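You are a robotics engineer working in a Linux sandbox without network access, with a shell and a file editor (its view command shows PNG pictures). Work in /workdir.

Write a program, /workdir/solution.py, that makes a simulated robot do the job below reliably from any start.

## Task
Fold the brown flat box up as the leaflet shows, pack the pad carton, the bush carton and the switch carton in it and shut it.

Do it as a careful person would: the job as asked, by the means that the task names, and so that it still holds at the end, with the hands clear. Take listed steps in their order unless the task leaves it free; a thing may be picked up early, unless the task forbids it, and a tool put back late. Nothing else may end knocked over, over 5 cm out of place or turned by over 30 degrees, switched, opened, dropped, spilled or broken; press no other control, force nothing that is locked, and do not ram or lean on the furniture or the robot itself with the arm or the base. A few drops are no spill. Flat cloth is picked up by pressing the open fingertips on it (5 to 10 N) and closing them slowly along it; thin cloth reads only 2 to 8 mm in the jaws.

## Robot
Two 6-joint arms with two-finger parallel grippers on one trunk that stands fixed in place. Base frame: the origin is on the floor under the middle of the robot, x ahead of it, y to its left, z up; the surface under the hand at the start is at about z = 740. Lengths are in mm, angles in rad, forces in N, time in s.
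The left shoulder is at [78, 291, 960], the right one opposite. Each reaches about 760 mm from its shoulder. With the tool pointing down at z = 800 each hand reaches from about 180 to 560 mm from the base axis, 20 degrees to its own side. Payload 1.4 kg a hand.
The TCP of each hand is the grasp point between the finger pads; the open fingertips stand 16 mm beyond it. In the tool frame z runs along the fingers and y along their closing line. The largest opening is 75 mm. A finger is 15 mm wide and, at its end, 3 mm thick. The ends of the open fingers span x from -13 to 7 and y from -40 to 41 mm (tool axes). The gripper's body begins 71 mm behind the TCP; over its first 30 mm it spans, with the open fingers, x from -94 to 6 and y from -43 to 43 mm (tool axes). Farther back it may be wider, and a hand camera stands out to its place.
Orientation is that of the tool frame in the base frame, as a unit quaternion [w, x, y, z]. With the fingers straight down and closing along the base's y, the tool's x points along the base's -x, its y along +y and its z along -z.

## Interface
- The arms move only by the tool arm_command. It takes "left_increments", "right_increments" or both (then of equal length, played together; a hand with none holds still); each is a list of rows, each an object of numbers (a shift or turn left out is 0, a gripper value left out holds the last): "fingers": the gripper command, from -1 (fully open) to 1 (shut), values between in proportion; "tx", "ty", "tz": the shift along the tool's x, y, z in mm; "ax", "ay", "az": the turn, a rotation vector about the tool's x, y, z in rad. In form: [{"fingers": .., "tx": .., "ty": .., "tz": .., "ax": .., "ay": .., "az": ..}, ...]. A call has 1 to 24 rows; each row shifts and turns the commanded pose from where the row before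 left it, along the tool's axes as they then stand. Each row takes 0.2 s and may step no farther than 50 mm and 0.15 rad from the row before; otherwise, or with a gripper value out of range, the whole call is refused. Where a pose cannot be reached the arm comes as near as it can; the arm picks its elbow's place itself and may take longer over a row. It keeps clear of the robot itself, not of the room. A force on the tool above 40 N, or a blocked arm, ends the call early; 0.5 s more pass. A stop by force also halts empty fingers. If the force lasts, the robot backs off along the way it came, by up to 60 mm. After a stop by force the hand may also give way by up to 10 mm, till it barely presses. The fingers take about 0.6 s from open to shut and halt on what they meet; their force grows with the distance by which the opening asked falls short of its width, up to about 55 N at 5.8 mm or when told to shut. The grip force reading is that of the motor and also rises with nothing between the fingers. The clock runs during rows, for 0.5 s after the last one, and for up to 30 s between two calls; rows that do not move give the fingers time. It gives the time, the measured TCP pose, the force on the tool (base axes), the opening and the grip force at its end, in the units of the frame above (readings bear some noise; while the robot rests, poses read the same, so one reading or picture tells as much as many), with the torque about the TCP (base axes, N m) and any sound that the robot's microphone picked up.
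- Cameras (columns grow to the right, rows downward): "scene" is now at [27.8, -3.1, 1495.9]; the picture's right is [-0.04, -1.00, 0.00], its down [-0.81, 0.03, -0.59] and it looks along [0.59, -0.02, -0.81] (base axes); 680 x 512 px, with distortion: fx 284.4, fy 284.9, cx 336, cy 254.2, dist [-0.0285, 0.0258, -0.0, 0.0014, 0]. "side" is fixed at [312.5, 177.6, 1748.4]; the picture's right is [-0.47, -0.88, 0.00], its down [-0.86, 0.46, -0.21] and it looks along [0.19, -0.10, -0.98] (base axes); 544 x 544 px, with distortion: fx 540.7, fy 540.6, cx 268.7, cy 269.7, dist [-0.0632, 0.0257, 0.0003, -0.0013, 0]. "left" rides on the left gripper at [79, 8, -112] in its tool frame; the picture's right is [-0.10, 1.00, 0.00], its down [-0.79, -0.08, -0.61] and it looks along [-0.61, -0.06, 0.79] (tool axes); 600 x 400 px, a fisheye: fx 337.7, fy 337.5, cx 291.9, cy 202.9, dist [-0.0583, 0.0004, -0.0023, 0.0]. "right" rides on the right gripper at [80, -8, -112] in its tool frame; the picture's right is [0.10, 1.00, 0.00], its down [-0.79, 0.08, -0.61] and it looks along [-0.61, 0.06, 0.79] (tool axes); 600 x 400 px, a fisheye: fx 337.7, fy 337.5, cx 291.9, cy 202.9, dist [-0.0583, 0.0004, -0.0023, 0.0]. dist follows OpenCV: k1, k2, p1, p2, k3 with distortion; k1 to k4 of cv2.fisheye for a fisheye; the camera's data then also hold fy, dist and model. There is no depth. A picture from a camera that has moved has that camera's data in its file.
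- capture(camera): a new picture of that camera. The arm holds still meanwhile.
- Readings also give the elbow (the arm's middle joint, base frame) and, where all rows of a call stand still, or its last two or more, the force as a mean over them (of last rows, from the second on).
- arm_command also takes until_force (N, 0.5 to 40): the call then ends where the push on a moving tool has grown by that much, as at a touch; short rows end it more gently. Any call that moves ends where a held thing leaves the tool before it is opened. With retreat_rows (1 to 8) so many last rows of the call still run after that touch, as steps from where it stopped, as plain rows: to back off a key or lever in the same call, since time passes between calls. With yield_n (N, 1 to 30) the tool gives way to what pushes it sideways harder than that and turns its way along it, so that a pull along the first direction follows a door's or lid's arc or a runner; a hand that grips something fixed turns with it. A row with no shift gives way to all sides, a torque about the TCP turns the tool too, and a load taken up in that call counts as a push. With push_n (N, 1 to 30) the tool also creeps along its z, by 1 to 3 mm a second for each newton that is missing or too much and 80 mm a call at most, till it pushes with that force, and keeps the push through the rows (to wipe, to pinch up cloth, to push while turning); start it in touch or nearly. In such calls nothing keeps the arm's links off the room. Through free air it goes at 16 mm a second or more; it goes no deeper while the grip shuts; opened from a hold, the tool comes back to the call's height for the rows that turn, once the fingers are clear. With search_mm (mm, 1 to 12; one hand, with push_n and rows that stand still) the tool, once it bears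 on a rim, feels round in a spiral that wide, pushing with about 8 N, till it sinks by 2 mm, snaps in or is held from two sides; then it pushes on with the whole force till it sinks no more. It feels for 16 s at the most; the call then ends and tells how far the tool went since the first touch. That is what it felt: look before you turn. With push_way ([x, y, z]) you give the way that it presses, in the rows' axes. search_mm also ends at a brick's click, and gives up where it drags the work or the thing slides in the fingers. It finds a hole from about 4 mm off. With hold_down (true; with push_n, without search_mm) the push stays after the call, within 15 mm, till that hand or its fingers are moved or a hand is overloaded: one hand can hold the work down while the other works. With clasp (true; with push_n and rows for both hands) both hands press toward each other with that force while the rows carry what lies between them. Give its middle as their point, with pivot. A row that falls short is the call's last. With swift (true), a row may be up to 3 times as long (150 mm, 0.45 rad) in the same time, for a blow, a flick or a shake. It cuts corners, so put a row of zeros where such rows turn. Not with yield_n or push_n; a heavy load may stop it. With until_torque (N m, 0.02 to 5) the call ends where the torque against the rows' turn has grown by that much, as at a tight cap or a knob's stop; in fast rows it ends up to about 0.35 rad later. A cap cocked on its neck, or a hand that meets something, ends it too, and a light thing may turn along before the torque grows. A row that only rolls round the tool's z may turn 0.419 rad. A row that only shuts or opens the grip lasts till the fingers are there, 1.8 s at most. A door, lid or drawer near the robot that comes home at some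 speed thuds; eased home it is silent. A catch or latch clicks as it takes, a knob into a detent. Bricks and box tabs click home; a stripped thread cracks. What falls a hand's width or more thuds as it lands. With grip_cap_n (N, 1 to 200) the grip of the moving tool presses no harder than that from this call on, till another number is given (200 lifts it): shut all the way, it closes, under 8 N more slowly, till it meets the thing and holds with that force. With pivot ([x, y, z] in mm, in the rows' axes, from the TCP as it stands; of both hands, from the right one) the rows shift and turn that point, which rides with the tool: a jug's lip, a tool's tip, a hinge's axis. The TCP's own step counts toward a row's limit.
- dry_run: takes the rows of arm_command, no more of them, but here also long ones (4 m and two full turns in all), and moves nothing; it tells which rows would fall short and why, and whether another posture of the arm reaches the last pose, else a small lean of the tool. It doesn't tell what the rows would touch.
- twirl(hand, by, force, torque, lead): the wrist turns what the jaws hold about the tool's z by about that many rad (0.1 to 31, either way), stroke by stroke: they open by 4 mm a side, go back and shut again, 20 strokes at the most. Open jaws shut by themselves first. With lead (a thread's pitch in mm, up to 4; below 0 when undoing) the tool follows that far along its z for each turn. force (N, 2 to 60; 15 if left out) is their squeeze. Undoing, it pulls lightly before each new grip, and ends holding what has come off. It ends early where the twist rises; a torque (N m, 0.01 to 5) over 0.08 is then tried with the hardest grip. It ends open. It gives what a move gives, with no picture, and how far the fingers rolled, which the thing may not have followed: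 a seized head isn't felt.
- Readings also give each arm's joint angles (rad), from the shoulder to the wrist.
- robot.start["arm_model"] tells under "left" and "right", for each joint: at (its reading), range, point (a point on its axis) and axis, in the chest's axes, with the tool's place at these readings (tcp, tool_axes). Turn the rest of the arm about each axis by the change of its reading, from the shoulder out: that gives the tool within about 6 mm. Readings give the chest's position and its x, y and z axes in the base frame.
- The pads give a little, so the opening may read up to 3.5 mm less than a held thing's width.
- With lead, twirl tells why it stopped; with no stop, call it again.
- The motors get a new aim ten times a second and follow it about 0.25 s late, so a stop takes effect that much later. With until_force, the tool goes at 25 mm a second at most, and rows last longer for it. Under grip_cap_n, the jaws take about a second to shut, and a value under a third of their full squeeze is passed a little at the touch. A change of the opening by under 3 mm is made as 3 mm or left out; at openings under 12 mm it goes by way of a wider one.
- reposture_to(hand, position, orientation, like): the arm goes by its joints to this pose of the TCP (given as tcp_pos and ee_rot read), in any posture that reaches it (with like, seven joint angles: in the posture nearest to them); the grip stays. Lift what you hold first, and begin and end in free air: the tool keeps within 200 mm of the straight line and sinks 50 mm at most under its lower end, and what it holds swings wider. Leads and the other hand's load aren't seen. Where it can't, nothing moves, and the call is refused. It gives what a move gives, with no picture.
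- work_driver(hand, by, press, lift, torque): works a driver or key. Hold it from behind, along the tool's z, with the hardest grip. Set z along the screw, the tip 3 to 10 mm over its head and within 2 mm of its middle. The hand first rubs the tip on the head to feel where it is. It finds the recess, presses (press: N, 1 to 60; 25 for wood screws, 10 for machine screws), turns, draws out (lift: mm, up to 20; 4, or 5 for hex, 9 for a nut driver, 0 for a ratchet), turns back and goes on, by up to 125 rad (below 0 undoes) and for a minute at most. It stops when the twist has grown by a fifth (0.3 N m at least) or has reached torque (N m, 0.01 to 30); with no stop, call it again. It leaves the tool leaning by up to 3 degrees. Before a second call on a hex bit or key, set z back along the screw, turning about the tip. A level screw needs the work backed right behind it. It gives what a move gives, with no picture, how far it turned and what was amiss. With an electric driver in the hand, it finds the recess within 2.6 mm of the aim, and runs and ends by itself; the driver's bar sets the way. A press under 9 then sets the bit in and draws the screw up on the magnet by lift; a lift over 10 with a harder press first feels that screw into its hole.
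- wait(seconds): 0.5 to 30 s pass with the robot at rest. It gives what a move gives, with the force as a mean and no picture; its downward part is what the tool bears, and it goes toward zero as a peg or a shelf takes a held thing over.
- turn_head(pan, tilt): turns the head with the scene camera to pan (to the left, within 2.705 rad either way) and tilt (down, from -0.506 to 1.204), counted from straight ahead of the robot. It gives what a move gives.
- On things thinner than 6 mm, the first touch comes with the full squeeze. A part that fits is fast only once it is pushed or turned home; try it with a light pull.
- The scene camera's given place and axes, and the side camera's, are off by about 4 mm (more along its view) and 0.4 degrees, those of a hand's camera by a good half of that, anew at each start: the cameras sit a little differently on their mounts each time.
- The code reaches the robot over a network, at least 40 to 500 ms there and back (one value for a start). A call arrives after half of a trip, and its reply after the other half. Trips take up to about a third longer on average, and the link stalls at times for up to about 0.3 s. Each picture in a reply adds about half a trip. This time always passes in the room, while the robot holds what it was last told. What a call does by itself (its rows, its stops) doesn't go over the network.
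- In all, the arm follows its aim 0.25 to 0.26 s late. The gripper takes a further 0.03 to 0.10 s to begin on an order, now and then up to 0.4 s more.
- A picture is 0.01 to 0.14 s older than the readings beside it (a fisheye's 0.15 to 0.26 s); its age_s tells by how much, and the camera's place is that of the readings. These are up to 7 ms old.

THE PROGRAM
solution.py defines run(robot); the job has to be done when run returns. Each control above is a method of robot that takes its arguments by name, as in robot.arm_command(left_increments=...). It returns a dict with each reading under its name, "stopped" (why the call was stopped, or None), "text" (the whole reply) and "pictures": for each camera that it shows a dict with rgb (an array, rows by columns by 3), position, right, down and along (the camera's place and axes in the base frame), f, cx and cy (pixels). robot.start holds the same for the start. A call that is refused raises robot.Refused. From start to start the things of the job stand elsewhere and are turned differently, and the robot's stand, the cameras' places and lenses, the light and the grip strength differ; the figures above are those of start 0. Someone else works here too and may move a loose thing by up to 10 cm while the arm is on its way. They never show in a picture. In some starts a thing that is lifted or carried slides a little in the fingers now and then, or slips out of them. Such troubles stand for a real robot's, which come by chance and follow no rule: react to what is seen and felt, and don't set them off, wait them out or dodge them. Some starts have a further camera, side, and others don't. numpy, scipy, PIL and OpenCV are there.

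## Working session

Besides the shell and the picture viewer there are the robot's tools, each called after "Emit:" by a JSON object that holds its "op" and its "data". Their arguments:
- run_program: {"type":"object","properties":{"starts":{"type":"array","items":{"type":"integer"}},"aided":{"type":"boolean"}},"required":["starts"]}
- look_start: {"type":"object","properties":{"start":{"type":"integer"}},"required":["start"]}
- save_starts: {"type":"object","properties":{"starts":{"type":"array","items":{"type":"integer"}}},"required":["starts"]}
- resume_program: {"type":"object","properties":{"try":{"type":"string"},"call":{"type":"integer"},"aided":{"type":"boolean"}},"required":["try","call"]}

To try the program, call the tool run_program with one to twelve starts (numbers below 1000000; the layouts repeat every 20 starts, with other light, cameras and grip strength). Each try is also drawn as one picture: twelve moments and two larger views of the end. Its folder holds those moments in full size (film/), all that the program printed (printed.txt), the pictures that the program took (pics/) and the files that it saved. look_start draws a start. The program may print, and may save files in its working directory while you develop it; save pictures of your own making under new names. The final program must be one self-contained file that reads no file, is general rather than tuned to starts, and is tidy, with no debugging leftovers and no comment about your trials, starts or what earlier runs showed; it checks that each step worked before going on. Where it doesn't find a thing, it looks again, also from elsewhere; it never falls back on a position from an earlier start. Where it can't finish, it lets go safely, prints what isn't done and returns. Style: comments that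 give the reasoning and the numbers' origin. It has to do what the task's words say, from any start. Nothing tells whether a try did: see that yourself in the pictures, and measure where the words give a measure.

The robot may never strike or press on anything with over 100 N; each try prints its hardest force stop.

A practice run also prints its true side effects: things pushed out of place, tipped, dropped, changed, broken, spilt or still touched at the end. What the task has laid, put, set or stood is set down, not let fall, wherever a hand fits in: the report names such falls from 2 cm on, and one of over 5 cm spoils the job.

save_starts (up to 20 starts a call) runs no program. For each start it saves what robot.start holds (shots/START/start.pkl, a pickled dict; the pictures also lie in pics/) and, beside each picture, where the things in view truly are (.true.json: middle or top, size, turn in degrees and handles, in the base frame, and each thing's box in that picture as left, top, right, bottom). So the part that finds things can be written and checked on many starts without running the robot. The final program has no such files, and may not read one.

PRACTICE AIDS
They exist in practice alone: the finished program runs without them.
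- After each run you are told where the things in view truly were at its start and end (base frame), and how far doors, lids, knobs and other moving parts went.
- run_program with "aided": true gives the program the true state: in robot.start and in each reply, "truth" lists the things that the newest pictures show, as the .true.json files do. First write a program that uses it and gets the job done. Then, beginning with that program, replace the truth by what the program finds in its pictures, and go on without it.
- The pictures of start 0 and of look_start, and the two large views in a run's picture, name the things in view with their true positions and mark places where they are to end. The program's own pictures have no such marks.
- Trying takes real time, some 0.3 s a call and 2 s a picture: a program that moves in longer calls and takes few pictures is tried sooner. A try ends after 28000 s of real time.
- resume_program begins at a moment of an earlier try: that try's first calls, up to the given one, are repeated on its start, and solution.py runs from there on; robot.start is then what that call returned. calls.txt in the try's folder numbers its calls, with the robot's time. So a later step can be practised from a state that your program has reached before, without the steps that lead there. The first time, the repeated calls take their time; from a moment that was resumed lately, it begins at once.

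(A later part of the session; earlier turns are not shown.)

```bash
cd /workdir && head -70 runs/125*/log.txt | cut -c1-260; cat dev/h.py | head -120
```

```text
   refused reposture_to it found no way there; nothing moved
   refused reposture_to it found no way there; nothing moved
back_off:129 f e[-1,-2,-2] o42 L7 F[-2,2,-1] #60 box [362, 4, 742] 179.0 t0 front=52 top=58 inner=54 s+=89 s-=91 e++=87 e+-=88 e-+=87 pad[445, 377, 748, -62, 0] bush[491, -376, 750, 159, 0] switch[392, -391, 751, -123, 0]
back_off:129 b e[-1,1,-6] o20 L8 F[0,0,-1] #61 box [362, 1, 741] 179.0 t0 
back_off:131 f e[5,3,-7] o42 L9 F[2,1,-2] b e[0,0,3] o20 L7 F[2,-1,0] #62 
sights:190 f e[0,2,-1] o42 L1 F[4,1,-1] b e[0,-1,-5] o20 L4 F[-1,0,2] #65 
   fit p66 227 dbox [6.9 2.2] 1.0 front:0/52 top:0/58 inner:0/54
sights:199 f e[-1,-2,-2] o74 L4 F[0,0,2] #67 
sights:201 f e[2,1,-1] o74 L3 F[2,1,-2] #70 
sights:199 b e[-4,0,-1] o75 L6 F[-1,0,1] #71 
sights:201 b e[2,1,-5] o75 L2 F[3,-1,-1] #74 e--=90
   scan {'front': (54, 51.8), 'top': (54, 57.9), 'inner': (54, 54.1)}
   fit p72 330 dbox [8.  2.3] 0.8 top:55/58 e--:0/90
   fit p72 158 dbox [6.6 0.2] 0.9 e--:0/90
   fit p72 157 dbox [6.8 1.2] 0.9 e--:0/90
the tabs have not clicked home
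back_off:129 f e[1,1,0] o74 L4 F[0,1,-1] #75 
back_off:129 b e[0,-1,-6] o75 L6 F[0,0,-1] #76 
back_off:131 f e[4,1,-2] o74 L5 F[1,0,-1] b e[1,0,-1] o75 L4 F[1,-1,1] #77 
__init__:91 b e[-1,0,-1] o0 L6 F[2,1,0] #78 
   fit p79 149 dbox [7.9 3.3] 1.3 inner:50/54 e--:0/90
press:97 b e[-7,0,5] o0 L86 F[2,4,27] #81 box [363, 2, 741] 179.0 t0 
raise_bent_strip:176 f e[3,-5,-8] o50 L11 F[-1,-4,-1] #83 front=73
seat_tabs:184 f e[3,-2,-7] o44 L6 F[0,-2,3] #84 front=78 top=51 inner=74 s+=91 e+-=93
seat_tabs:184 b e[-8,0,5] o0 L87 F[3,4,24] #88 front=82 top=56 e+-=90
seat_tabs:184 f e[3,-2,-7] o41 L5 F[0,-2,2] #89 
seat_tabs:184 f e[3,-2,-7] o41 L5 F[0,-2,2] #89 
seat_tabs:184 f e[3,-2,-7] o38 L12 F[2,-4,2] #90 front=84 top=62
seat_tabs:184 f e[4,0,-7] o34 L23 F[2,-6,1] #91 front=87 top=70 s+=89
seat_tabs:184 b e[-9,-2,5] o0 L88 F[1,3,24] #95 box [362, 4, 741] 180.0 t0 top=78 inner=76
seat_tabs:184 f e[5,-2,-7] o28 L39 F[3,-9,-1] #96 front=90
seat_tabs:184 f e[5,-2,-7] o28 L39 F[3,-9,-1] #96 
seat_tabs:187 f e[5,0,-6] o29 L31 F[2,-7,0] #97 top=80 inner=79
   ! 98 stopped in row 2 (right hand): the force on the tool passed its limit at 40 N (the readings are from after the stop); the commanded pose is now the measured one
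   refused reposture_to it found no way there; nothing moved
   refused reposture_to it found no way there; nothing moved
seat_tabs:187 f e[4,-1,-1] o32 L0 F[-3,2,-1] #100 box [363, 4, 741] 180.0 t0 front=88 top=77 inner=85
PRINT roll the front wall over: stopped in row 2 (right hand): the force on the tool passed its limit at 40 N (the readings are from after the stop); the commanded pose is now the measured one
back_off:129 f e[-4,4,-16] o53 L22 F[0,0,-6] #101 box [370, 29, 824] -177.0 t59 front=25 top=39 inner=60 back=42 lid=13
   ! 102 right hand out of reach, approached as far as the arm can: row 12 (row 12: the arm would meet the other arm; short by 37.0 mm and 0.0 rad)
   refused reposture_to it found no way there; nothing moved
back_off:129 b e[-4,-1,-41] o20 L1 F[-1,0,1] #104 box [362, 18, 842] -177.0 t39 front=44 top=42 inner=59 back=23 lid=3
sights:190 f e[1,0,-2] o53 L2 F[1,0,-1] b e[1,2,-5] o20 L1 F[3,-2,-2] #105 box [303, 379, 866] -153.0 t40 front=38 back=20
   fit p107 0 dbox [  66.9 -375.7] -26.7 front:53/38 top:60/41 inner:50/58 back:0/20 e--:0/90
   fit p107 0 dbox [59. 58.] -21.7 front:53/38 top:60/41 inner:50/58 back:0/20 e--:0/90
sights:199 f e[-1,1,1] o75 L2 F[-3,-1,2] #108 box [301, 396, 750] -156.0 t5 front=42 top=46 inner=54 back=14 lid=-1
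sights:201 f e[1,1,0] o75 L2 F[2,0,-1] #111 box [301, 395, 751] -156.0 t5 
sights:199 b e[103,848,23] o20 L1 F[1,0,0] #111 
PRINT roll the front wall over: the right arm cannot reach [323. 431. 922.]
back_off:129 f e[0,1,0] o75 L4 F[0,0,-2] #112 
back_off:129 b e[-1,0,-5] o40 L6 F[1,0,-1] #113 
back_off:131 f e[0,0,-1] o75 L4 F[-1,0,1] b e[3,0,-4] o40 L3 F[2,-1,-2] #114 
drag:267 f e[-1,0,1] o0 L5 F[2,1,0] #115 
   fit p116 0 dbox [61. 43.] -18.7 front:53/42 top:60/46 inner:50/54 back:0/13 e--:0/90
   fit p116 0 dbox [61. 43.] -18.7 front:53/42 top:60/46 inner:50/54 back:0/13 e--:0/90
   fit p118 0 dbox [61. 43.] -18.7 front:53/42 top:60/46 inner:50/54 back:0/13 e--:0/90
PRINT roll the front wall over: the box is not where it was
back_off:129 f e[3,1,-1] o20 L7 F[1,-1,-1] #119 
back_off:129 b e[-2,1,-4] o60 L5 F[1,-1,-1] #120 
back_off:131 f e[2,1,0] o20 L3 F[-3,-1,1] b e[3,-1,-5] o60 L3 F[2,1,-1] #121 
sights:190 f e[2,1,0] o20 L3 F[-2,-1,1] b e[3,-1,-5] o60 L3 F[2,-1,-1] #122 
   fit p123 0 dbox [61. 43.] -18.7 front:53/42 top:60/46 inner:50/54 back:0/13 e--:0/90
   fit p123 200 dbox [7.6 4.9] 1.7 top:52/46 inner:47/54 back:0/13 s-:93/91 e--:0/90
sights:199 f e[-1,2,1] o75 L2 F[-2,0,2] #124 
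sights:201 f e[0,0,0] o75 L1 F[4,0,-1] #127 
sights:199 b e[0,0,6] o75 L11 F[5,6,0] #128 
sights:201 b e[1,-1,-5] o75 L2 F[2,-2,-2] #132 
   scan {'front': (42, 41.6), 'top': (48, 46.4), 'inner': (48, 53.8)}
   fit p129 204 dbox [7.8 4.5] 2.1 inner:50/54 back:1/13 s-:93/91 e--:0/90
   fit p129 105 dbox [11.6  4.5] 1.8 inner:51/54 back:1/13 s-:93/91 e--:0/90
# dev harness: logging, truth, checkpoints
import glob, pickle, json, sys, time, os
for _f in sorted(glob.glob(''+globals().get('SRC','/workdir/dev/src_old')+'/*.py')): exec(compile(open(_f).read(),_f,'exec'))
np.set_printoptions(suppress=True,precision=1,linewidth=200)
_log=open('log.txt','w')
def LOG(*a): _log.write(' '.join(map(str,a))+'\n'); _log.flush()
SHORT={'front wall':'front','wall top':'top','inner wall':'inner','back wall':'back','lid':'lid','lid flap':'flap','right side':('side',1),'left side':('side',-1),'right lid wing':('wing',1),'left lid wing':('wing',-1),
 'right back ear':('ear',1,1),'right front ear':('ear',1,-1),'left back ear':('ear',-1,1),'left front ear':('ear',-1,-1)}
def nm(k): return k if isinstance(k,str) else k[0][0]+''.join('+-'[s<0] for s in k[1:])
class Spy:
    def __init__(s,r): s.r=r; s.start=r.start; s.Refused=r.Refused; s.n=0; s.last=r.start; s.T={}; s.told={}; s.note(r.start)
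    def note(s,rep):
        s.last=rep; s.t=rep.get('t',vars(s).get('t',0))
        for t in rep.get('truth',[]): s.T[t['name']]=t
        s.fresh={t['name'] for t in rep.get('truth',[])}
    def __getattr__(s,k):
        f=getattr(s.r,k)
        def g(**kw):
            s.n+=1; rep=f(**kw)
            if k!='dry_run':
                s.note(rep)
                for l in rep['text'].split('\n'):
                    if any(w in l for w in('sound','short','stopped','reach','click','hear','thud')) and 'held thing' not in l: LOG('   !',s.n,l[:70 if 'held thing' in l else 200])
            return rep
        return g
    def angles(s): return {k:s.T['brown flat box '+n].get('now',0) for n,k in SHORT.items() if 'brown flat box '+n in s.fresh}
    def box(s):
        t=s.T.get('brown flat box'); return None if t is None else vec(*t['centre'][:2],t['yaw'])
    def say(s):
        t=s.T.get('brown flat box',{}); b='box %s %s t%s '%([int(v) for v in t['centre']],t['yaw'],t['tilt']) if t else ''; b,s.lb=(b if b!=vars(s).get('lb') else ''),b
        return ('#%d '%s.n)+b+' '.join('%s=%.0f'%(nm(k),v) for k,v in s.angles().items() if abs(v-s.told.get(k,0))>1.5 and not s.told.update({k:v}))
def plain(o): return {k:v for k,v in vars(o).items() if not isinstance(v,(Belief,Arm,Spy,Cell)) and k not in('arms','robot','step') and not callable(v)}
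def checkpoint(c,name):
    d=dict(n=c.robot.n,cell=plain(c),refs={k:v.name for k,v in vars(c).items() if isinstance(v,Arm)},belief=plain(c.belief),left=plain(c.left),right=plain(c.right))
    pickle.dump(d,open(name+'.pkl','wb')); LOG('CHECKPOINT',name,'call',c.robot.n,'t',c.robot.last.get('t'))
def restore(robot,path,cls=None):
    d=pickle.load(open('/workdir/runs/'+path+'.pkl','rb')); c=object.__new__(cls or Cell); vars(c).update(d['cell']); c.robot=robot; robot.n=d['n']
    c.belief=Belief(); vars(c.belief).update(d['belief'])
    for h in('left','right'):
        a=object.__new__(Arm); vars(a).update(d[h]); a.belief=c.belief; setattr(c,h,a); p,ax=a.pose_at(a.goal_joints); a.step=Step(p+ax@TIP,ax,TIP,None,a.force,60); vars(a).setdefault('readings',robot.start.get(h+'_joint angles'))
    c.arms=(c.left,c.right)
    for k,v in d['refs'].items(): setattr(c,k,getattr(c,v))
    return c
def overlay(pic,shape):
    im=pic.rgb.copy()
    for u in silhouette(shape,pic)[2]:
        if np.abs(u).max()<2000: cv2.circle(im,(int(round(u[0])),int(round(u[1]))),1,(255,0,0),-1)
    return im
def save(name,im): cv2.imwrite(name+'.png',im[...,::-1])
def guarded(fn,c):
    import traceback
    try: fn(c)
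    except (Exception,SystemExit): LOG(traceback.format_exc()[-400:])
```

```bash
cd /workdir && ls runs/106*; for d in runs/106_start*; do echo $d; sed -n '/^== 8/,/^== 9/p' $d/log.txt | cut -c1-200; break; done; cat dev/te.py; cat dev/mc.py | head -80
```

```text
runs/106_start21:
calls.txt
ck1.pkl
ck10.pkl
ck11.pkl
ck12.pkl
ck13.pkl
ck14.pkl
ck15.pkl
ck2.pkl
ck3.pkl
ck4.pkl
ck5.pkl
ck6.pkl
ck7.pkl
ck8.pkl
ck9.pkl
film
film.png
log.txt
p005.pkl
p006.pkl
p009.pkl
p012.pkl
p015.pkl
p018.pkl
p022.pkl
p025.pkl
p028.pkl
p030.pkl
p031.pkl
p034.pkl
p037.pkl
p040.pkl
p043.pkl
p047.pkl
p050.pkl
p053.pkl
p055.pkl
p056.pkl
p058.pkl
p060.pkl
p063.pkl
p072.pkl
p076.pkl
p084.pkl
p087.pkl
p096.pkl
p098.pkl
p101.pkl
p110.pkl
p112.pkl
p117.pkl
p152.pkl
p155.pkl
p159.pkl
p163.pkl
p169.pkl
p171.pkl
p177.pkl
p209.pkl
p212.pkl
p216.pkl
p220.pkl
p229.pkl
p231.pkl
p237.pkl
p246.pkl
p255.pkl
p258.pkl
p262.pkl
p269.pkl
p278.pkl
p288.pkl
p291.pkl
p295.pkl
p302.pkl
p311.pkl
p313.pkl
p320.pkl
p329.pkl
p332.pkl
p336.pkl
p340.pkl
p346.pkl
p348.pkl
p352.pkl
p402.pkl
p405.pkl
p410.pkl
p423.pkl
p427.pkl
p430.pkl
p434.pkl
p438.pkl
p446.pkl
p457.pkl
p469.pkl
p472.pkl
p476.pkl
p480.pkl
p485.pkl
p493.pkl
p499.pkl
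p502.pkl
p506.pkl
p509.pkl
p510.pkl
p513.pkl
p520.pkl
p525.pkl
p526.pkl
p529.pkl
p537.pkl
p539.pkl
p540.pkl
p543.pkl
p552.pkl
p554.pkl
p555.pkl
p558.pkl
p567.pkl
p569.pkl
p572.pkl
p600.pkl
p603.pkl
p607.pkl
p609.pkl
pics
printed.txt
sight160.pkl
sight217.pkl
sight263.pkl
sight296.pkl
sight337.pkl
sight435.pkl
sight477.pkl
sight507.pkl
sight608.pkl
solution.py

runs/106_start22:
calls.txt
ck1.pkl
ck10.pkl
ck11.pkl
ck12.pkl
ck13.pkl
ck14.pkl
ck15.pkl
ck2.pkl
ck3.pkl
ck4.pkl
ck5.pkl
ck6.pkl
ck7.pkl
ck8.pkl
ck9.pkl
film
film.png
log.txt
p005.pkl
p006.pkl
p009.pkl
p012.pkl
p015.pkl
p018.pkl
p022.pkl
p025.pkl
p028.pkl
p030.pkl
p031.pkl
p034.pkl
p037.pkl
p040.pkl
p043.pkl
p047.pkl
p050.pkl
p053.pkl
p055.pkl
p056.pkl
p058.pkl
p060.pkl
p063.pkl
p072.pkl
p075.pkl
p083.pkl
p087.pkl
p096.pkl
p098.pkl
p101.pkl
p106.pkl
p108.pkl
p113.pkl
p148.pkl
p151.pkl
p155.pkl
p160.pkl
p166.pkl
p168.pkl
p174.pkl
p208.pkl
p211.pkl
p215.pkl
p219.pkl
p226.pkl
p228.pkl
p234.pkl
p243.pkl
p252.pkl
p255.pkl
p259.pkl
p266.pkl
p275.pkl
p284.pkl
p287.pkl
p291.pkl
p295.pkl
p301.pkl
p303.pkl
p307.pkl
p372.pkl
p375.pkl
p380.pkl
p393.pkl
p397.pkl
p400.pkl
p404.pkl
p408.pkl
p416.pkl
p427.pkl
p439.pkl
p442.pkl
p446.pkl
p450.pkl
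p455.pkl
p463.pkl
p469.pkl
p472.pkl
p476.pkl
p479.pkl
p480.pkl
p483.pkl
p491.pkl
p493.pkl
p494.pkl
p497.pkl
p507.pkl
p509.pkl
p510.pkl
p513.pkl
p522.pkl
p524.pkl
p527.pkl
p556.pkl
p559.pkl
p563.pkl
p565.pkl
pics
printed.txt
sight156.pkl
sight216.pkl
sight260.pkl
sight292.pkl
sight405.pkl
sight447.pkl
sight477.pkl
sight564.pkl
solution.py

runs/106_start25:
calls.txt
ck1.pkl
ck10.pkl
ck11.pkl
ck12.pkl
ck13.pkl
ck14.pkl
ck15.pkl
ck2.pkl
ck3.pkl
ck4.pkl
ck5.pkl
ck6.pkl
ck7.pkl
ck8.pkl
ck9.pkl
film
film.png
log.txt
p005.pkl
p006.pkl
p009.pkl
p012.pkl
p015.pkl
p018.pkl
p022.pkl
p025.pkl
p028.pkl
p030.pkl
p031.pkl
p034.pkl
p037.pkl
p040.pkl
p043.pkl
p047.pkl
p050.pkl
p053.pkl
p055.pkl
p056.pkl
p058.pkl
p060.pkl
p063.pkl
p072.pkl
p075.pkl
p084.pkl
p087.pkl
p095.pkl
p098.pkl
p105.pkl
p107.pkl
p112.pkl
p147.pkl
p150.pkl
p154.pkl
p158.pkl
p167.pkl
p169.pkl
p175.pkl
p208.pkl
p211.pkl
p215.pkl
p219.pkl
p225.pkl
p227.pkl
p233.pkl
p242.pkl
p251.pkl
p254.pkl
p258.pkl
p266.pkl
p275.pkl
p284.pkl
p287.pkl
p291.pkl
p295.pkl
p303.pkl
p305.pkl
p309.pkl
p361.pkl
p364.pkl
p369.pkl
p382.pkl
p386.pkl
p389.pkl
p393.pkl
p397.pkl
p405.pkl
p416.pkl
p428.pkl
p431.pkl
p435.pkl
p439.pkl
p444.pkl
p452.pkl
p458.pkl
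p462.pkl
p466.pkl
p469.pkl
p470.pkl
p473.pkl
p481.pkl
p483.pkl
p484.pkl
p487.pkl
p496.pkl
p498.pkl
p499.pkl
p502.pkl
p511.pkl
p513.pkl
p516.pkl
p544.pkl
p547.pkl
p551.pkl
p553.pkl
pics
printed.txt
sight155.pkl
sight216.pkl
sight259.pkl
sight292.pkl
sight394.pkl
sight436.pkl
sight467.pkl
sight552.pkl
solution.py

runs/106_start27:
calls.txt
ck1.pkl
ck10.pkl
ck11.pkl
ck12.pkl
ck13.pkl
ck14.pkl
ck15.pkl
ck2.pkl
ck3.pkl
ck4.pkl
ck5.pkl
ck6.pkl
ck7.pkl
ck8.pkl
ck9.pkl
film
film.png
log.txt
p005.pkl
p006.pkl
p009.pkl
p012.pkl
p015.pkl
p018.pkl
p022.pkl
p025.pkl
p028.pkl
p030.pkl
p031.pkl
p034.pkl
p037.pkl
p040.pkl
p043.pkl
p047.pkl
p050.pkl
p053.pkl
p055.pkl
p056.pkl
p058.pkl
p060.pkl
p063.pkl
p072.pkl
p075.pkl
p083.pkl
p086.pkl
p095.pkl
p097.pkl
p102.pkl
p134.pkl
p137.pkl
p141.pkl
p145.pkl
p154.pkl
p156.pkl
p162.pkl
p195.pkl
p198.pkl
p202.pkl
p206.pkl
p214.pkl
p216.pkl
p222.pkl
p231.pkl
p240.pkl
p243.pkl
p247.pkl
p254.pkl
p263.pkl
p272.pkl
p275.pkl
p279.pkl
p284.pkl
p336.pkl
p339.pkl
p344.pkl
p357.pkl
p361.pkl
p364.pkl
p368.pkl
p372.pkl
p380.pkl
p391.pkl
p403.pkl
p406.pkl
p410.pkl
p414.pkl
p419.pkl
p427.pkl
p433.pkl
p436.pkl
p440.pkl
p443.pkl
p444.pkl
p447.pkl
p455.pkl
p457.pkl
p458.pkl
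p461.pkl
p470.pkl
p472.pkl
p473.pkl
p476.pkl
p485.pkl
p487.pkl
p491.pkl
p522.pkl
p525.pkl
p529.pkl
p531.pkl
pics
printed.txt
sight142.pkl
sight203.pkl
sight248.pkl
sight280.pkl
sight369.pkl
sight411.pkl
sight441.pkl
sight530.pkl
solution.py

runs/106_start28:
calls.txt
ck1.pkl
ck10.pkl
ck11.pkl
ck12.pkl
ck13.pkl
ck14.pkl
ck15.pkl
ck2.pkl
ck3.pkl
ck4.pkl
ck5.pkl
ck6.pkl
ck7.pkl
ck8.pkl
ck9.pkl
film
film.png
log.txt
p005.pkl
p006.pkl
p009.pkl
p012.pkl
p015.pkl
p018.pkl
p022.pkl
p025.pkl
p028.pkl
p030.pkl
p031.pkl
p034.pkl
p037.pkl
p040.pkl
p043.pkl
p047.pkl
p050.pkl
p053.pkl
p055.pkl
p056.pkl
p058.pkl
p060.pkl
p063.pkl
p071.pkl
p074.pkl
p083.pkl
p086.pkl
p090.pkl
p097.pkl
p104.pkl
p106.pkl
p111.pkl
p147.pkl
p150.pkl
p154.pkl
p158.pkl
p164.pkl
p166.pkl
p172.pkl
p203.pkl
p206.pkl
p210.pkl
p214.pkl
p220.pkl
p222.pkl
p228.pkl
p237.pkl
p246.pkl
p249.pkl
p253.pkl
p260.pkl
p269.pkl
p278.pkl
p281.pkl
p285.pkl
p290.pkl
p339.pkl
p342.pkl
p347.pkl
p360.pkl
p364.pkl
p367.pkl
p371.pkl
p375.pkl
p383.pkl
p394.pkl
p406.pkl
p409.pkl
p413.pkl
p417.pkl
p422.pkl
p430.pkl
p436.pkl
p439.pkl
p443.pkl
p446.pkl
p447.pkl
p450.pkl
p459.pkl
p461.pkl
p462.pkl
p465.pkl
p474.pkl
p476.pkl
p477.pkl
p480.pkl
p489.pkl
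p491.pkl
p495.pkl
p526.pkl
p529.pkl
p533.pkl
p535.pkl
pics
printed.txt
sight091.pkl
sight155.pkl
sight211.pkl
sight254.pkl
sight286.pkl
sight372.pkl
sight414.pkl
sight444.pkl
sight534.pkl
solution.py

runs/106_start31:
calls.txt
ck1.pkl
ck10.pkl
ck11.pkl
ck12.pkl
ck13.pkl
ck14.pkl
ck15.pkl
ck2.pkl
ck3.pkl
ck4.pkl
ck5.pkl
ck6.pkl
ck7.pkl
ck8.pkl
ck9.pkl
film
film.png
log.txt
p005.pkl
p006.pkl
p009.pkl
p012.pkl
p015.pkl
p018.pkl
p022.pkl
p025.pkl
p028.pkl
p030.pkl
p031.pkl
p034.pkl
p037.pkl
p040.pkl
p043.pkl
p047.pkl
p050.pkl
p053.pkl
p055.pkl
p056.pkl
p058.pkl
p060.pkl
p063.pkl
p071.pkl
p074.pkl
p083.pkl
p085.pkl
p088.pkl
p097.pkl
p099.pkl
p104.pkl
p140.pkl
p143.pkl
p147.pkl
p151.pkl
p157.pkl
p159.pkl
p165.pkl
p197.pkl
p200.pkl
p204.pkl
p208.pkl
p214.pkl
p216.pkl
p222.pkl
p231.pkl
p240.pkl
p243.pkl
p247.pkl
p254.pkl
p263.pkl
p272.pkl
p275.pkl
p279.pkl
p283.pkl
p288.pkl
p290.pkl
p294.pkl
p347.pkl
p350.pkl
p355.pkl
p368.pkl
p372.pkl
p375.pkl
p379.pkl
p383.pkl
p391.pkl
p402.pkl
p414.pkl
p417.pkl
p421.pkl
p425.pkl
p430.pkl
p438.pkl
p444.pkl
p447.pkl
p451.pkl
p454.pkl
p455.pkl
p458.pkl
p467.pkl
p469.pkl
p470.pkl
p473.pkl
p482.pkl
p484.pkl
p485.pkl
p488.pkl
p496.pkl
p498.pkl
p501.pkl
p529.pkl
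p532.pkl
p536.pkl
p538.pkl
pics
printed.txt
sight148.pkl
sight205.pkl
sight248.pkl
sight280.pkl
sight380.pkl
sight422.pkl
sight452.pkl
sight537.pkl
solution.py

runs/106_start33:
calls.txt
ck1.pkl
ck10.pkl
ck11.pkl
ck12.pkl
ck13.pkl
ck14.pkl
ck15.pkl
ck2.pkl
ck3.pkl
ck4.pkl
ck5.pkl
ck6.pkl
ck7.pkl
ck8.pkl
ck9.pkl
film
film.png
log.txt
p005.pkl
p006.pkl
p009.pkl
p012.pkl
p015.pkl
p018.pkl
p022.pkl
p025.pkl
p028.pkl
p030.pkl
p031.pkl
p034.pkl
p037.pkl
p040.pkl
p043.pkl
p047.pkl
p050.pkl
p053.pkl
p055.pkl
p056.pkl
p058.pkl
p060.pkl
p063.pkl
p071.pkl
p074.pkl
p083.pkl
p085.pkl
p090.pkl
p126.pkl
p129.pkl
p133.pkl
p137.pkl
p143.pkl
p145.pkl
p151.pkl
p183.pkl
p186.pkl
p190.pkl
p194.pkl
p201.pkl
p203.pkl
p209.pkl
p218.pkl
p227.pkl
p230.pkl
p235.pkl
p242.pkl
p251.pkl
p260.pkl
p263.pkl
p267.pkl
p272.pkl
p320.pkl
p324.pkl
p329.pkl
p342.pkl
p346.pkl
p349.pkl
p353.pkl
p357.pkl
p365.pkl
p376.pkl
p388.pkl
p391.pkl
p395.pkl
p399.pkl
p404.pkl
p412.pkl
p418.pkl
p421.pkl
p425.pkl
p428.pkl
p429.pkl
p432.pkl
p440.pkl
p442.pkl
p443.pkl
p446.pkl
p454.pkl
p456.pkl
p457.pkl
p460.pkl
p469.pkl
p471.pkl
p474.pkl
p502.pkl
p505.pkl
p509.pkl
p511.pkl
pics
printed.txt
sight134.pkl
sight191.pkl
sight236.pkl
sight268.pkl
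sight354.pkl
sight396.pkl
sight426.pkl
sight510.pkl
solution.py

runs/106_start35:
calls.txt
ck1.pkl
ck10.pkl
ck11.pkl
ck12.pkl
ck13.pkl
ck14.pkl
ck15.pkl
ck2.pkl
ck3.pkl
ck4.pkl
ck5.pkl
ck6.pkl
ck7.pkl
ck8.pkl
ck9.pkl
film
film.png
log.txt
p005.pkl
p006.pkl
p009.pkl
p012.pkl
p015.pkl
p018.pkl
p022.pkl
p025.pkl
p028.pkl
p030.pkl
p031.pkl
p034.pkl
p037.pkl
p040.pkl
p043.pkl
p047.pkl
p050.pkl
p053.pkl
p055.pkl
p056.pkl
p058.pkl
p060.pkl
p064.pkl
p073.pkl
p076.pkl
p084.pkl
p087.pkl
p096.pkl
p098.pkl
p101.pkl
p108.pkl
p110.pkl
p115.pkl
p150.pkl
p153.pkl
p157.pkl
p161.pkl
p167.pkl
p169.pkl
p175.pkl
p206.pkl
p209.pkl
p213.pkl
p217.pkl
p225.pkl
p227.pkl
p233.pkl
p242.pkl
p251.pkl
p254.pkl
p258.pkl
p265.pkl
p274.pkl
p283.pkl
p286.pkl
p290.pkl
p294.pkl
p300.pkl
p302.pkl
p306.pkl
p355.pkl
p358.pkl
p363.pkl
p376.pkl
p380.pkl
p383.pkl
p387.pkl
p391.pkl
p399.pkl
p410.pkl
p422.pkl
p425.pkl
p429.pkl
p433.pkl
p438.pkl
p446.pkl
p452.pkl
p455.pkl
p459.pkl
p462.pkl
p463.pkl
p466.pkl
p477.pkl
p482.pkl
p483.pkl
p486.pkl
p494.pkl
p496.pkl
p497.pkl
p500.pkl
p509.pkl
p511.pkl
p512.pkl
p515.pkl
p526.pkl
p528.pkl
p531.pkl
p560.pkl
p563.pkl
p567.pkl
p569.pkl
pics
printed.txt
sight158.pkl
sight214.pkl
sight259.pkl
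sight291.pkl
sight388.pkl
sight430.pkl
sight460.pkl
sight568.pkl
solution.py

runs/106_start36:
calls.txt
ck1.pkl
ck10.pkl
ck11.pkl
ck12.pkl
ck13.pkl
ck14.pkl
ck15.pkl
ck2.pkl
ck3.pkl
ck4.pkl
ck5.pkl
ck6.pkl
ck7.pkl
ck8.pkl
ck9.pkl
film
film.png
log.txt
p005.pkl
p006.pkl
p009.pkl
p012.pkl
p015.pkl
p018.pkl
p022.pkl
p025.pkl
p028.pkl
p030.pkl
p031.pkl
p034.pkl
p037.pkl
p040.pkl
p043.pkl
p047.pkl
p050.pkl
p053.pkl
p055.pkl
p056.pkl
p058.pkl
p060.pkl
p063.pkl
p072.pkl
p075.pkl
p083.pkl
p086.pkl
p095.pkl
p097.pkl
p100.pkl
p108.pkl
p110.pkl
p115.pkl
p150.pkl
p153.pkl
p157.pkl
p161.pkl
p167.pkl
p169.pkl
p175.pkl
p205.pkl
p208.pkl
p212.pkl
p216.pkl
p225.pkl
p227.pkl
p233.pkl
p242.pkl
p251.pkl
p254.pkl
p258.pkl
p265.pkl
p274.pkl
p283.pkl
p286.pkl
p290.pkl
p294.pkl
p300.pkl
p302.pkl
p306.pkl
p356.pkl
p359.pkl
p364.pkl
p377.pkl
p378.pkl
p382.pkl
p385.pkl
p389.pkl
p393.pkl
p401.pkl
p412.pkl
p424.pkl
p427.pkl
p431.pkl
p435.pkl
p440.pkl
p448.pkl
p454.pkl
p457.pkl
p461.pkl
p464.pkl
p465.pkl
p468.pkl
p477.pkl
p479.pkl
p480.pkl
p483.pkl
p492.pkl
p494.pkl
p495.pkl
p498.pkl
p507.pkl
p509.pkl
p512.pkl
p543.pkl
p546.pkl
p550.pkl
p552.pkl
pics
printed.txt
sight158.pkl
sight213.pkl
sight259.pkl
sight291.pkl
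sight390.pkl
sight432.pkl
sight462.pkl
sight551.pkl
solution.py

runs/106_start37:
calls.txt
ck1.pkl
ck10.pkl
ck11.pkl
ck12.pkl
ck13.pkl
ck14.pkl
ck15.pkl
ck2.pkl
ck3.pkl
ck4.pkl
ck5.pkl
ck6.pkl
ck7.pkl
ck8.pkl
ck9.pkl
film
film.png
log.txt
p005.pkl
p006.pkl
p009.pkl
p012.pkl
p015.pkl
p018.pkl
p022.pkl
p025.pkl
p028.pkl
p030.pkl
p031.pkl
p034.pkl
p037.pkl
p040.pkl
p043.pkl
p047.pkl
p050.pkl
p053.pkl
p055.pkl
p056.pkl
p058.pkl
p060.pkl
p063.pkl
p071.pkl
p074.pkl
p083.pkl
p085.pkl
p090.pkl
p125.pkl
p128.pkl
p132.pkl
p136.pkl
p142.pkl
p144.pkl
p150.pkl
p182.pkl
p185.pkl
p189.pkl
p193.pkl
p201.pkl
p203.pkl
p209.pkl
p218.pkl
p227.pkl
p230.pkl
p234.pkl
p241.pkl
p250.pkl
p259.pkl
p262.pkl
p266.pkl
p271.pkl
p323.pkl
p326.pkl
p331.pkl
p344.pkl
p348.pkl
p351.pkl
p355.pkl
p359.pkl
p367.pkl
p378.pkl
p390.pkl
p393.pkl
p397.pkl
p401.pkl
p406.pkl
p414.pkl
p420.pkl
p424.pkl
p428.pkl
p431.pkl
p432.pkl
p435.pkl
p444.pkl
p446.pkl
p447.pkl
p450.pkl
p459.pkl
p461.pkl
p462.pkl
p465.pkl
p472.pkl
p477.pkl
p478.pkl
p481.pkl
p492.pkl
p497.pkl
p498.pkl
p501.pkl
p510.pkl
p512.pkl
p516.pkl
p544.pkl
p547.pkl
p551.pkl
p553.pkl
pics
printed.txt
sight133.pkl
sight190.pkl
sight235.pkl
sight267.pkl
sight356.pkl
sight398.pkl
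sight429.pkl
sight552.pkl
solution.py

runs/106_start38:
calls.txt
ck1.pkl
ck10.pkl
ck11.pkl
ck12.pkl
ck13.pkl
ck14.pkl
ck15.pkl
ck2.pkl
ck3.pkl
ck4.pkl
ck5.pkl
ck6.pkl
ck7.pkl
ck8.pkl
ck9.pkl
film
film.png
log.txt
p005.pkl
p006.pkl
p009.pkl
p012.pkl
p015.pkl
p018.pkl
p022.pkl
p025.pkl
p028.pkl
p030.pkl
p031.pkl
p034.pkl
p037.pkl
p040.pkl
p043.pkl
p047.pkl
p050.pkl
p053.pkl
p055.pkl
p056.pkl
p058.pkl
p059.pkl
p062.pkl
p070.pkl
p072.pkl
p075.pkl
p080.pkl
p082.pkl
p087.pkl
p119.pkl
p122.pkl
p126.pkl
p130.pkl
p139.pkl
p141.pkl
p144.pkl
p150.pkl
p152.pkl
p158.pkl
p191.pkl
p194.pkl
p198.pkl
p202.pkl
p210.pkl
p212.pkl
p218.pkl
p227.pkl
p236.pkl
p239.pkl
p243.pkl
p250.pkl
p259.pkl
p268.pkl
p271.pkl
p275.pkl
p279.pkl
p286.pkl
p288.pkl
p292.pkl
p341.pkl
p344.pkl
p349.pkl
p362.pkl
p366.pkl
p369.pkl
p373.pkl
p377.pkl
p385.pkl
p396.pkl
p408.pkl
p411.pkl
p415.pkl
p419.pkl
p424.pkl
p432.pkl
p438.pkl
p441.pkl
p445.pkl
p448.pkl
p449.pkl
p452.pkl
p460.pkl
p462.pkl
p463.pkl
p466.pkl
p476.pkl
p478.pkl
p479.pkl
p482.pkl
p491.pkl
p493.pkl
p496.pkl
p525.pkl
p528.pkl
p532.pkl
p534.pkl
pics
printed.txt
sight127.pkl
sight199.pkl
sight244.pkl
sight276.pkl
sight374.pkl
sight416.pkl
sight446.pkl
sight533.pkl
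solution.py

runs/106_start39:
calls.txt
ck1.pkl
ck10.pkl
ck11.pkl
ck12.pkl
ck13.pkl
ck14.pkl
ck15.pkl
ck2.pkl
ck3.pkl
ck4.pkl
ck5.pkl
ck6.pkl
ck7.pkl
ck8.pkl
ck9.pkl
film
film.png
log.txt
p005.pkl
p006.pkl
p009.pkl
p012.pkl
p015.pkl
p018.pkl
p022.pkl
p025.pkl
p028.pkl
p030.pkl
p031.pkl
p034.pkl
p037.pkl
p040.pkl
p043.pkl
p047.pkl
p050.pkl
p053.pkl
p055.pkl
p056.pkl
p058.pkl
p060.pkl
p063.pkl
p072.pkl
p075.pkl
p083.pkl
p086.pkl
p094.pkl
p096.pkl
p099.pkl
p107.pkl
p109.pkl
p114.pkl
p147.pkl
p150.pkl
p154.pkl
p158.pkl
p167.pkl
p169.pkl
p175.pkl
p206.pkl
p209.pkl
p213.pkl
p217.pkl
p223.pkl
p225.pkl
p231.pkl
p240.pkl
p249.pkl
p252.pkl
p256.pkl
p263.pkl
p272.pkl
p281.pkl
p284.pkl
p288.pkl
p292.pkl
p299.pkl
p301.pkl
p305.pkl
p363.pkl
p366.pkl
p371.pkl
p384.pkl
p385.pkl
p389.pkl
p392.pkl
p396.pkl
p400.pkl
p408.pkl
p419.pkl
p431.pkl
p434.pkl
p438.pkl
p442.pkl
p447.pkl
p455.pkl
p461.pkl
p464.pkl
p468.pkl
p471.pkl
p472.pkl
p475.pkl
p484.pkl
p486.pkl
p487.pkl
p490.pkl
p499.pkl
p501.pkl
p502.pkl
p505.pkl
p514.pkl
p516.pkl
p519.pkl
p547.pkl
p550.pkl
p554.pkl
p556.pkl
pics
printed.txt
sight155.pkl
sight214.pkl
sight257.pkl
sight289.pkl
sight397.pkl
sight439.pkl
sight469.pkl
sight555.pkl
solution.py
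runs/106_start21
== 8 roll the front wall over call 337 t 678.5 real 930
drag:254 f e[1,2,-1] o0 L4 F[2,-1,0] b e[1,0,-2] o0 L4 F[-1,0,1] #338 
   fit p339 120 dbox [ 3.7 -1.4] 0.2 s-:97/92 e+-:96/93
drag:258 f e[1,2,1] o0 L25 F[0,0,12] b e[0,0,0] o0 L19 F[0,0,13] #341 
drag:266 f e[0,0,1] o0 L23 F[3,2,9] b e[19,3,1] o0 L48 F[6,2,11] #342 box [357, -1, 742] 178.0 t0 
drag:274 f e[-1,-2,1] o0 L21 F[4,1,10] b e[-2,-1,0] o0 L49 F[3,0,10] #343 box [365, 1, 742] 180.0 t0 
drag:276 f e[0,-2,-1] o0 L7 F[0,0,-2] b e[0,0,-3] o0 L6 F[1,0,-2] #344 
   fit p345 176 dbox [3.7 0.5] -0.0 s-:97/92 e+-:96/93
   fit p347 219 dbox [3.3 0.4] -0.1 s-:97/92 e+-:96/93
__init__:90 b e[-2,-1,0] o0 L4 F[1,1,2] #349 
flick:164 f e[0,0,0] o40 L5 F[0,-1,1] #350 
   fit p351 97 dbox [3.2 0.1] 0.0 s-:97/92 e+-:96/93
touch_bench:116 f e[2,0,2] o40 L10 F[1,-1,6] #353 
press:96 b e[-2,1,0] o0 L89 F[0,2,22] #354 box [365, 1, 741] 180.0 t0 
lift:143 f e[2,1,1] o40 L24 F[-2,-4,0] #355 
lift:148 f e[0,1,-2] o40 L23 F[-1,-5,0] #356 
lift:148 f e[0,1,-1] o40 L26 F[-1,-5,-1] #357 
lift:148 f e[0,1,1] o40 L29 F[2,-4,-1] #358 front=4 top=2
lift:157 f e[0,1,0] o40 L2 F[-3,0,-1] #359 front=1
flick:171 f e[1,0,2] o40 L11 F[1,0,6] #360 
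lift:143 f e[1,1,1] o40 L23 F[0,-4,-1] #361 
lift:148 f e[0,2,-2] o40 L28 F[-1,-4,-1] #362 front=4
lift:148 f e[0,2,0] o40 L30 F[0,-6,-1] #363 front=10 top=6 inner=5
lift:148 f e[0,3,-1] o40 L29 F[-1,-4,-2] #364 front=15 top=10 inner=9
lift:148 f e[0,3,-2] o40 L29 F[0,-4,0] #365 front=22
lift:148 f e[0,4,-2] o40 L28 F[-1,-5,0] #366 front=31
lift:148 f e[0,3,-3] o40 L26 F[0,-4,-1] #367 front=39
lift:148 f e[0,4,-4] o40 L22 F[0,-3,0] #368 front=46
lift:157 f e[3,2,-1] o40 L5 F[-2,1,-1] #369 front=20 top=1 inner=1
bend_strip:164 f e[1,-1,0] o4 L10 F[2,-3,0] #370 front=73 top=7 inner=6
bend_strip:168 f e[1,2,1] o4 L11 F[4,-3,1] #371 front=89
bend_strip:168 f e[0,2,2] o44 L8 F[-1,-2,2] #372 front=91 top=12 inner=10 e+-=94
bend_strip:168 f e[1,2,5] o47 L14 F[1,-2,5] #373 top=27 inner=13
bend_strip:168 f e[-1,4,5] o44 L31 F[0,1,6] #374 top=49
bend_strip:168 f e[0,4,2] o39 L43 F[-1,1,8] #375 front=87 top=82
seat_tabs:181 f e[1,1,3] o45 L25 F[1,-5,9] #376 
seat_tabs:181 f e[1,1,2] o41 L16 F[2,-5,5] #377 front=91 top=90 s+=90 e+-=97 e--=96
seat_tabs:181 f e[1,2,3] o39 L15 F[1,-6,6] #378 top=96
seat_tabs:181 b e[-3,-2,1] o0 L92 F[0,2,21] #382 box [364, 2, 741] 180.0 t0 top=98 inner=28 e+-=93 e--=93
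seat_tabs:181 f e[2,1,3] o34 L27 F[3,-8,6] #383 
seat_tabs:181 f e[2,1,3] o34 L27 F[3,-8,6] #383 
seat_tabs:181 b e[-4,-3,1] o0 L93 F[0,2,21] #387 box [363, 4, 741] 180.0 t0 inner=41
seat_tabs:181 f e[3,-1,3] o29 L40 F[4,-10,5] #388 
seat_tabs:181 f e[3,-1,3] o29 L40 F[4,-10,5] #388 
seat_tabs:184 f e[2,0,5] o29 L31 F[0,-8,3] #389 inner=50
seat_tabs:184 f e[2,2,5] o32 L23 F[3,-6,0] #390 inner=52
seat_tabs:184 f e[1,3,5] o28 L20 F[-2,-3,2] #391 inner=60
seat_tabs:184 f e[1,4,5] o24 L19 F[-1,-3,3] #392 box [363, 3, 741] 180.0 t0 top=84 inner=78
seat_tabs:185 f e[1,4,6] o20 L19 F[-4,-3,2] #393 top=75 inner=94
seat_tabs:191 f e[1,1,6] o11 L23 F[-2,-5,3] #394 box [364, 3, 741] 180.0 t0 top=64 inner=116 e+-=90 e--=90
seat_tabs:195 f e[1,1,6] o11 L24 F[-1,-3,5] #395 top=70 inner=110
   ! 396 heard: click, click
seat_tabs:195 f e[1,0,-1] o9 L19 F[-2,-2,5] #396 top=82 inner=98
seat_tabs:195 f e[1,0,-2] o9 L27 F[0,-2,11] #397 
seat_tabs:195 f e[1,0,-3] o9 L27 F[4,-5,-3] #398 
fold_front:219 f e[3,0,-3] o30 L9 F[0,-1,-2] #399 
leave:99 b e[1,-1,-2] o0 L4 F[-2,-3,-2] #400 
check_front:231 f e[2,0,-1] o30 L2 F[2,2,-1] b e[1,-3,-2] o0 L4 F[2,-3,-2] #401 
   fit p402 266 dbox [ 3.6 -0.8] -0.3
== 9 fold up the back call 402 t 775.2 real 1057
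import os; os.chdir('/tmp'); SRC='/workdir/src'
exec(open('/workdir/dev/h.py').read())
class R: start={}; n=0
def load(p): return restore(R(),p)
def ranges(c,sy,sx,pitches=(0,-10,10),radius=41):
    arm=c.back if sy>0 else c.front; name=('ear',sx,sy); root,out,along=(131.5*sx,68*sy),(0,sy),(sx,0)
    shift,axes=c.belief.shape().frames[PANELS[name][0]]
    centre,flat,crease,inward=shift+axes@vec(*root,0),axes@vec(*out,0),axes@vec(*along,0),axes[:,2]
    o=[]
    for side in(1,-1):
        for pitch in pitches:
            ok=[a for a in range(-66,167,8) if arm.margin(centre+radius*lean(flat,inward,a),hand_axes(-crease,side*lean(flat,inward,a),pitch))>0.14]
            seg=[(a) for a in ok if a-8 not in ok],[a for a in ok if a+8 not in ok]
            o.append('%+d/%d:%s'%(side,pitch,','.join('%d..%d'%s for s in zip(*seg))))
    return '%s %s side%.0f start%.0f '%(arm.name[0],nm(name),c.belief.angle(('side',sx)),c.belief.angle(name))+' '.join(o)
if __name__=='__main__':
  for p in sys.argv[1:]:
    c=load(p); print(p,c.belief.mean[:2])
    for sy in(-1,1):
        for sx in(c.mirror,-c.mirror): print('  ',ranges(c,sy,sx))
# kinematic Monte Carlo: every step from real checkpoints with the box placed anywhere within tolerance
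exec(open('/workdir/dev/te.py').read().split("if __name__")[0])
import collections,traceback
from multiprocessing import Pool
class Rob:
    start={}; n=0; Refused=KeyError
def site():
    f=sys._getframe(2)
    while f.f_code.co_name in('go','move','mv','each','both','grip','park','<lambda>','to','squeeze','press','lead_end'): f=f.f_back
    return '%s:%d'%(f.f_code.co_name,f.f_lineno)
def mv(c,paths,tries=0,**k):
    s=site()
    for arm,steps in paths.items():
        for st in steps:
            pt=TIP if st.point is None else st.point
            j,m=arm.joints_for(st.at-st.axes@pt,st.axes); w=int(np.argmin(np.minimum(j-arm.limits[:,0],arm.limits[:,1]-j)))
            key=s+' '+'fb'[arm is c.back]; 
            if m<M.get(key,(9,))[0]: M[key]=(m,w)
            arm.plan(st)
            if st.opening is not None: arm.opening=max(st.opening,13)
        arm.joints=arm.goal_joints+FLEX*arm.lead; arm.reading=arm.chain(arm.joints)[:2]
Cell.move=mv
for n in('pause','restart','look','survey','inspect','picture'): setattr(Cell,n,lambda *a,**k:None)
Cell.sees_box=lambda *a:True
def jitter(c,s,t):
    a=rng.uniform(0,7); c.belief.mean[:3]+=np.r_[np.cos(a),np.sin(a),0]*s*rng.uniform(.5,1)+vec(0,0,rng.uniform(-t,t)*DEG)
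def bring(c,goal): c.belief.mean[:3]=goal; jitter(c,11,3)
_carry=Handle.carry
def carry(h,goal): _carry(h,goal); jitter(h.cell,6,2.5)
Handle.carry=carry
def touch_bench(c,arm,step,o): c.go(arm,step)
def one(a):
    global M,rng
    d,i,seed=a; rng=np.random.default_rng(seed); M={}
    c=restore(Rob(),'%s/ck%d'%(d,i)); vars(c).setdefault('retaken',set())
    for cr in CREASES:
        if c.belief.angle(cr) and abs(c.belief.angle(cr))>8: c.belief.expect(cr,c.belief.angle(cr)+rng.uniform(-4,4)*(i!=15 and i<9 or cr in('back','lid','flap')),3)
    if i>=9: jitter(c,15,5)
    what,work,check=next(itertools.islice(job(c),i,None)); err=None
    try: work()
    except Trouble as t: err='%s %s: %s'%(d,what,t)
    except Exception: err=traceback.format_exc()[-300:]
    return M,err
if __name__=='__main__':
    dirs=[os.path.basename(d) for d in glob.glob('/workdir/runs/'+sys.argv[1]+'_start*')]; steps=eval(sys.argv[2]); N=int(sys.argv[3])
    jobs=[(d,i,1000*k+i+37*n) for n,d in enumerate(dirs) for i in steps for k in range(N)]
    A=collections.defaultdict(list); errs=[]
    with Pool(int(os.environ.get('P',4))) as p:
        for M,e in p.imap_unordered(one,jobs):
            for k,v in M.items(): A[k].append(v)
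            if e: errs.append(e)
    for k,v in sorted(A.items(),key=lambda kv:min(kv[1])):
        m=np.array([x[0] for x in v])
        if m.min()<0.11: print('%-28s n%4d min %.2f p5 %.2f med %.2f joint %d'%(k,len(m),m.min(),np.percentile(m,5),np.median(m),min(v)[1]))
    print(len(errs),'errors of',len(jobs)); print('\n'.join(errs[:14]))
```

```bash
cd /workdir; for d in runs/111_start* runs/116_start* runs/121_start*; do if grep -q "40 N\|blocked" $d/printed.txt; then echo $d; grep "40 N\|blocked" $d/printed.txt | cut -c1-200; fi; done; sed -n '340,346p' runs/125*/calls.txt | cut -c1-200; wc -l runs/125*/calls.txt
```

```text
runs/111_start1000
roll the front wall over: stopped in row 2 (right hand): the force on the tool passed its limit at 40 N (the readings are from after the stop); the commanded pose is now the measured one
runs/111_start1005
fold in the back ears: stopped in row 16 (left hand): the force on the tool passed its limit at 40 N (the readings are from after the stop); the commanded pose is now the measured one
runs/116_start1013
fold in the back ears: stopped in row 16 (left hand): the force on the tool passed its limit at 40 N (the readings are from after the stop); the commanded pose is now the measured one
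runs/116_start1020
fold in the front ears: stopped in row 13 (right hand): the force on the tool passed its limit at 40 N (the readings are from after the stop); the commanded pose is now the measured one
runs/116_start1026
fold up the far side: stopped in row 8 (left hand): the arm was blocked (hand on something outside); the commanded pose is now the measured one
runs/121_start1027
roll the front wall over: stopped in row 1 (left hand): the arm was blocked (hand on something outside); the commanded pose is now the measured one
roll the front wall over: stopped in row 2 (left hand): the arm was blocked; the commanded pose is now the measured one
roll the front wall over: stopped in row 3 (left hand): the arm was blocked (hand on something outside); the commanded pose is now the measured one
roll the front wall over: stopped in row 3 (left hand): the arm was blocked (hand on something outside); the commanded pose is now the measured one
340 721.4 s arm_command
341 722.7 s arm_command
342 724.2 s arm_command
343 725.7 s arm_command
344 729.2 s arm_command
345 732.5 s arm_command
346 735.3 s arm_command
510 runs/125_start1027/calls.txt
```

```bash
cd /workdir && sed -n 1,48p src/c_box.py | cut -c1-170; grep -n "Hold(" src/*.py | cut -c1-170; cat /tmp/e.py
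```

```text
# ---------------------------------------------------------------- the box

def both_halves(half):
    return half + [(-x, y) for x, y in half[::-1]]


def box_panels():
    """name: (parent, a point on the crease, the crease's axis, outline, all as the blank lies flat).

    Box axes: origin under the middle of the base, y toward the lid, z up. The sizes are the
    blank's, measured in rectified pictures. A positive turn about the axis folds a panel inward.
    """
    panels = {
        "base": (None, None, None, both_halves([(101.5, -71.5), (101.5, 71.5)])),
        "front": ("base", (0, -71.5), (-1, 0), both_halves([(101.5, -122.5), (101.5, -71.5)])),
        "top": ("front", (0, -122.5), (-1, 0), both_halves([(99, -129.8), (99, -122.5)])),
        "inner": ("top", (0, -129.8), (-1, 0), both_halves([(95, -177.5), (98.5, -129.8)])),
        "back": ("base", (0, 71.5), (1, 0), both_halves([(100.5, 71.5), (100.5, 122.5)])),
        "lid": ("back", (0, 122.5), (1, 0), both_halves([(97, 122.5), (97, 255.5)])),
        "flap": ("lid", (0, 255.5), (1, 0), both_halves([(92, 255.5), (80, 298)])),
    }
    side = np.array([(101.5, -68), (152.4, -68), (152.4, 68), (101.5, 68)])
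    ear = np.array([(103.5, 68), (150.5, 68), (150.5, 109), (140, 127), (103.5, 127)])
    wing = np.array([(97, 129), (107, 132), (116, 139), (126, 151), (140, 177), (140, 232), (97, 249)])
    for sx in (1, -1):
        panels["side", sx] = ("base", (101.5 * sx, 0), (0, -sx), side * (sx, 1))
        panels["wing", sx] = ("lid", (97 * sx, 0), (0, -sx), wing * (sx, 1))
        for sy in (1, -1):
            panels["ear", sx, sy] = (("side", sx), (0, 68 * sy), (sy, 0), ear * (sx, sy))
    return panels


CARD = 3.0
PANELS = box_panels()
NAMES = list(PANELS)
CREASES = NAMES[1:]
TABS = [np.array([(38, -177.5), (42, -180), (70, -180), (74, -177.5)]) * (sx, 1) for sx in (1, -1)]


STRIP, COVER = ("front", "top", "inner"), ("back", "lid")


def resting_angles(creases):
    """The angles in which a crease, or a chain of them, may be found."""
    if creases == STRIP:  # the top is too narrow to tell its two creases apart
        return [(wall, bent, bent) for wall in range(0, 91, 6) for bent in range(0, 91, 6)]
    if creases == COVER:  # the back wall rises first, till it stands at its ears
        totals = np.r_[0:160:4, 160:183:2]
src/i_fold.py:84:    hold = Hold(cell, cell.back, (-40 * sx, 47), stance(cell, *(95, 21) if near else (110, 16)), 50)
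src/i_fold.py:112:    hold = Hold(cell, cell.other(arm), (0, -160 if sy > 0 else 200), stance(cell, 180 + 80 * sy, 12), 70)
src/i_fold.py:209:    hold = Hold(cell, cell.back, (0, 30), cell.back.easy_axes(cell.at(0, 30), 22, -62), 0)
def sub(p,a,b,n=1):
    s=open(p).read(); assert s.count(a)>=1,(p,a); open(p,'w').write(s.replace(a,b) if n==0 else s.replace(a,b,n))
def cut(p,a,b,new):
    s=open(p).read(); i=s.index(a); j=s.index(b,i) if b else len(s); open(p,'w').write(s[:i]+new+s[j:])
```

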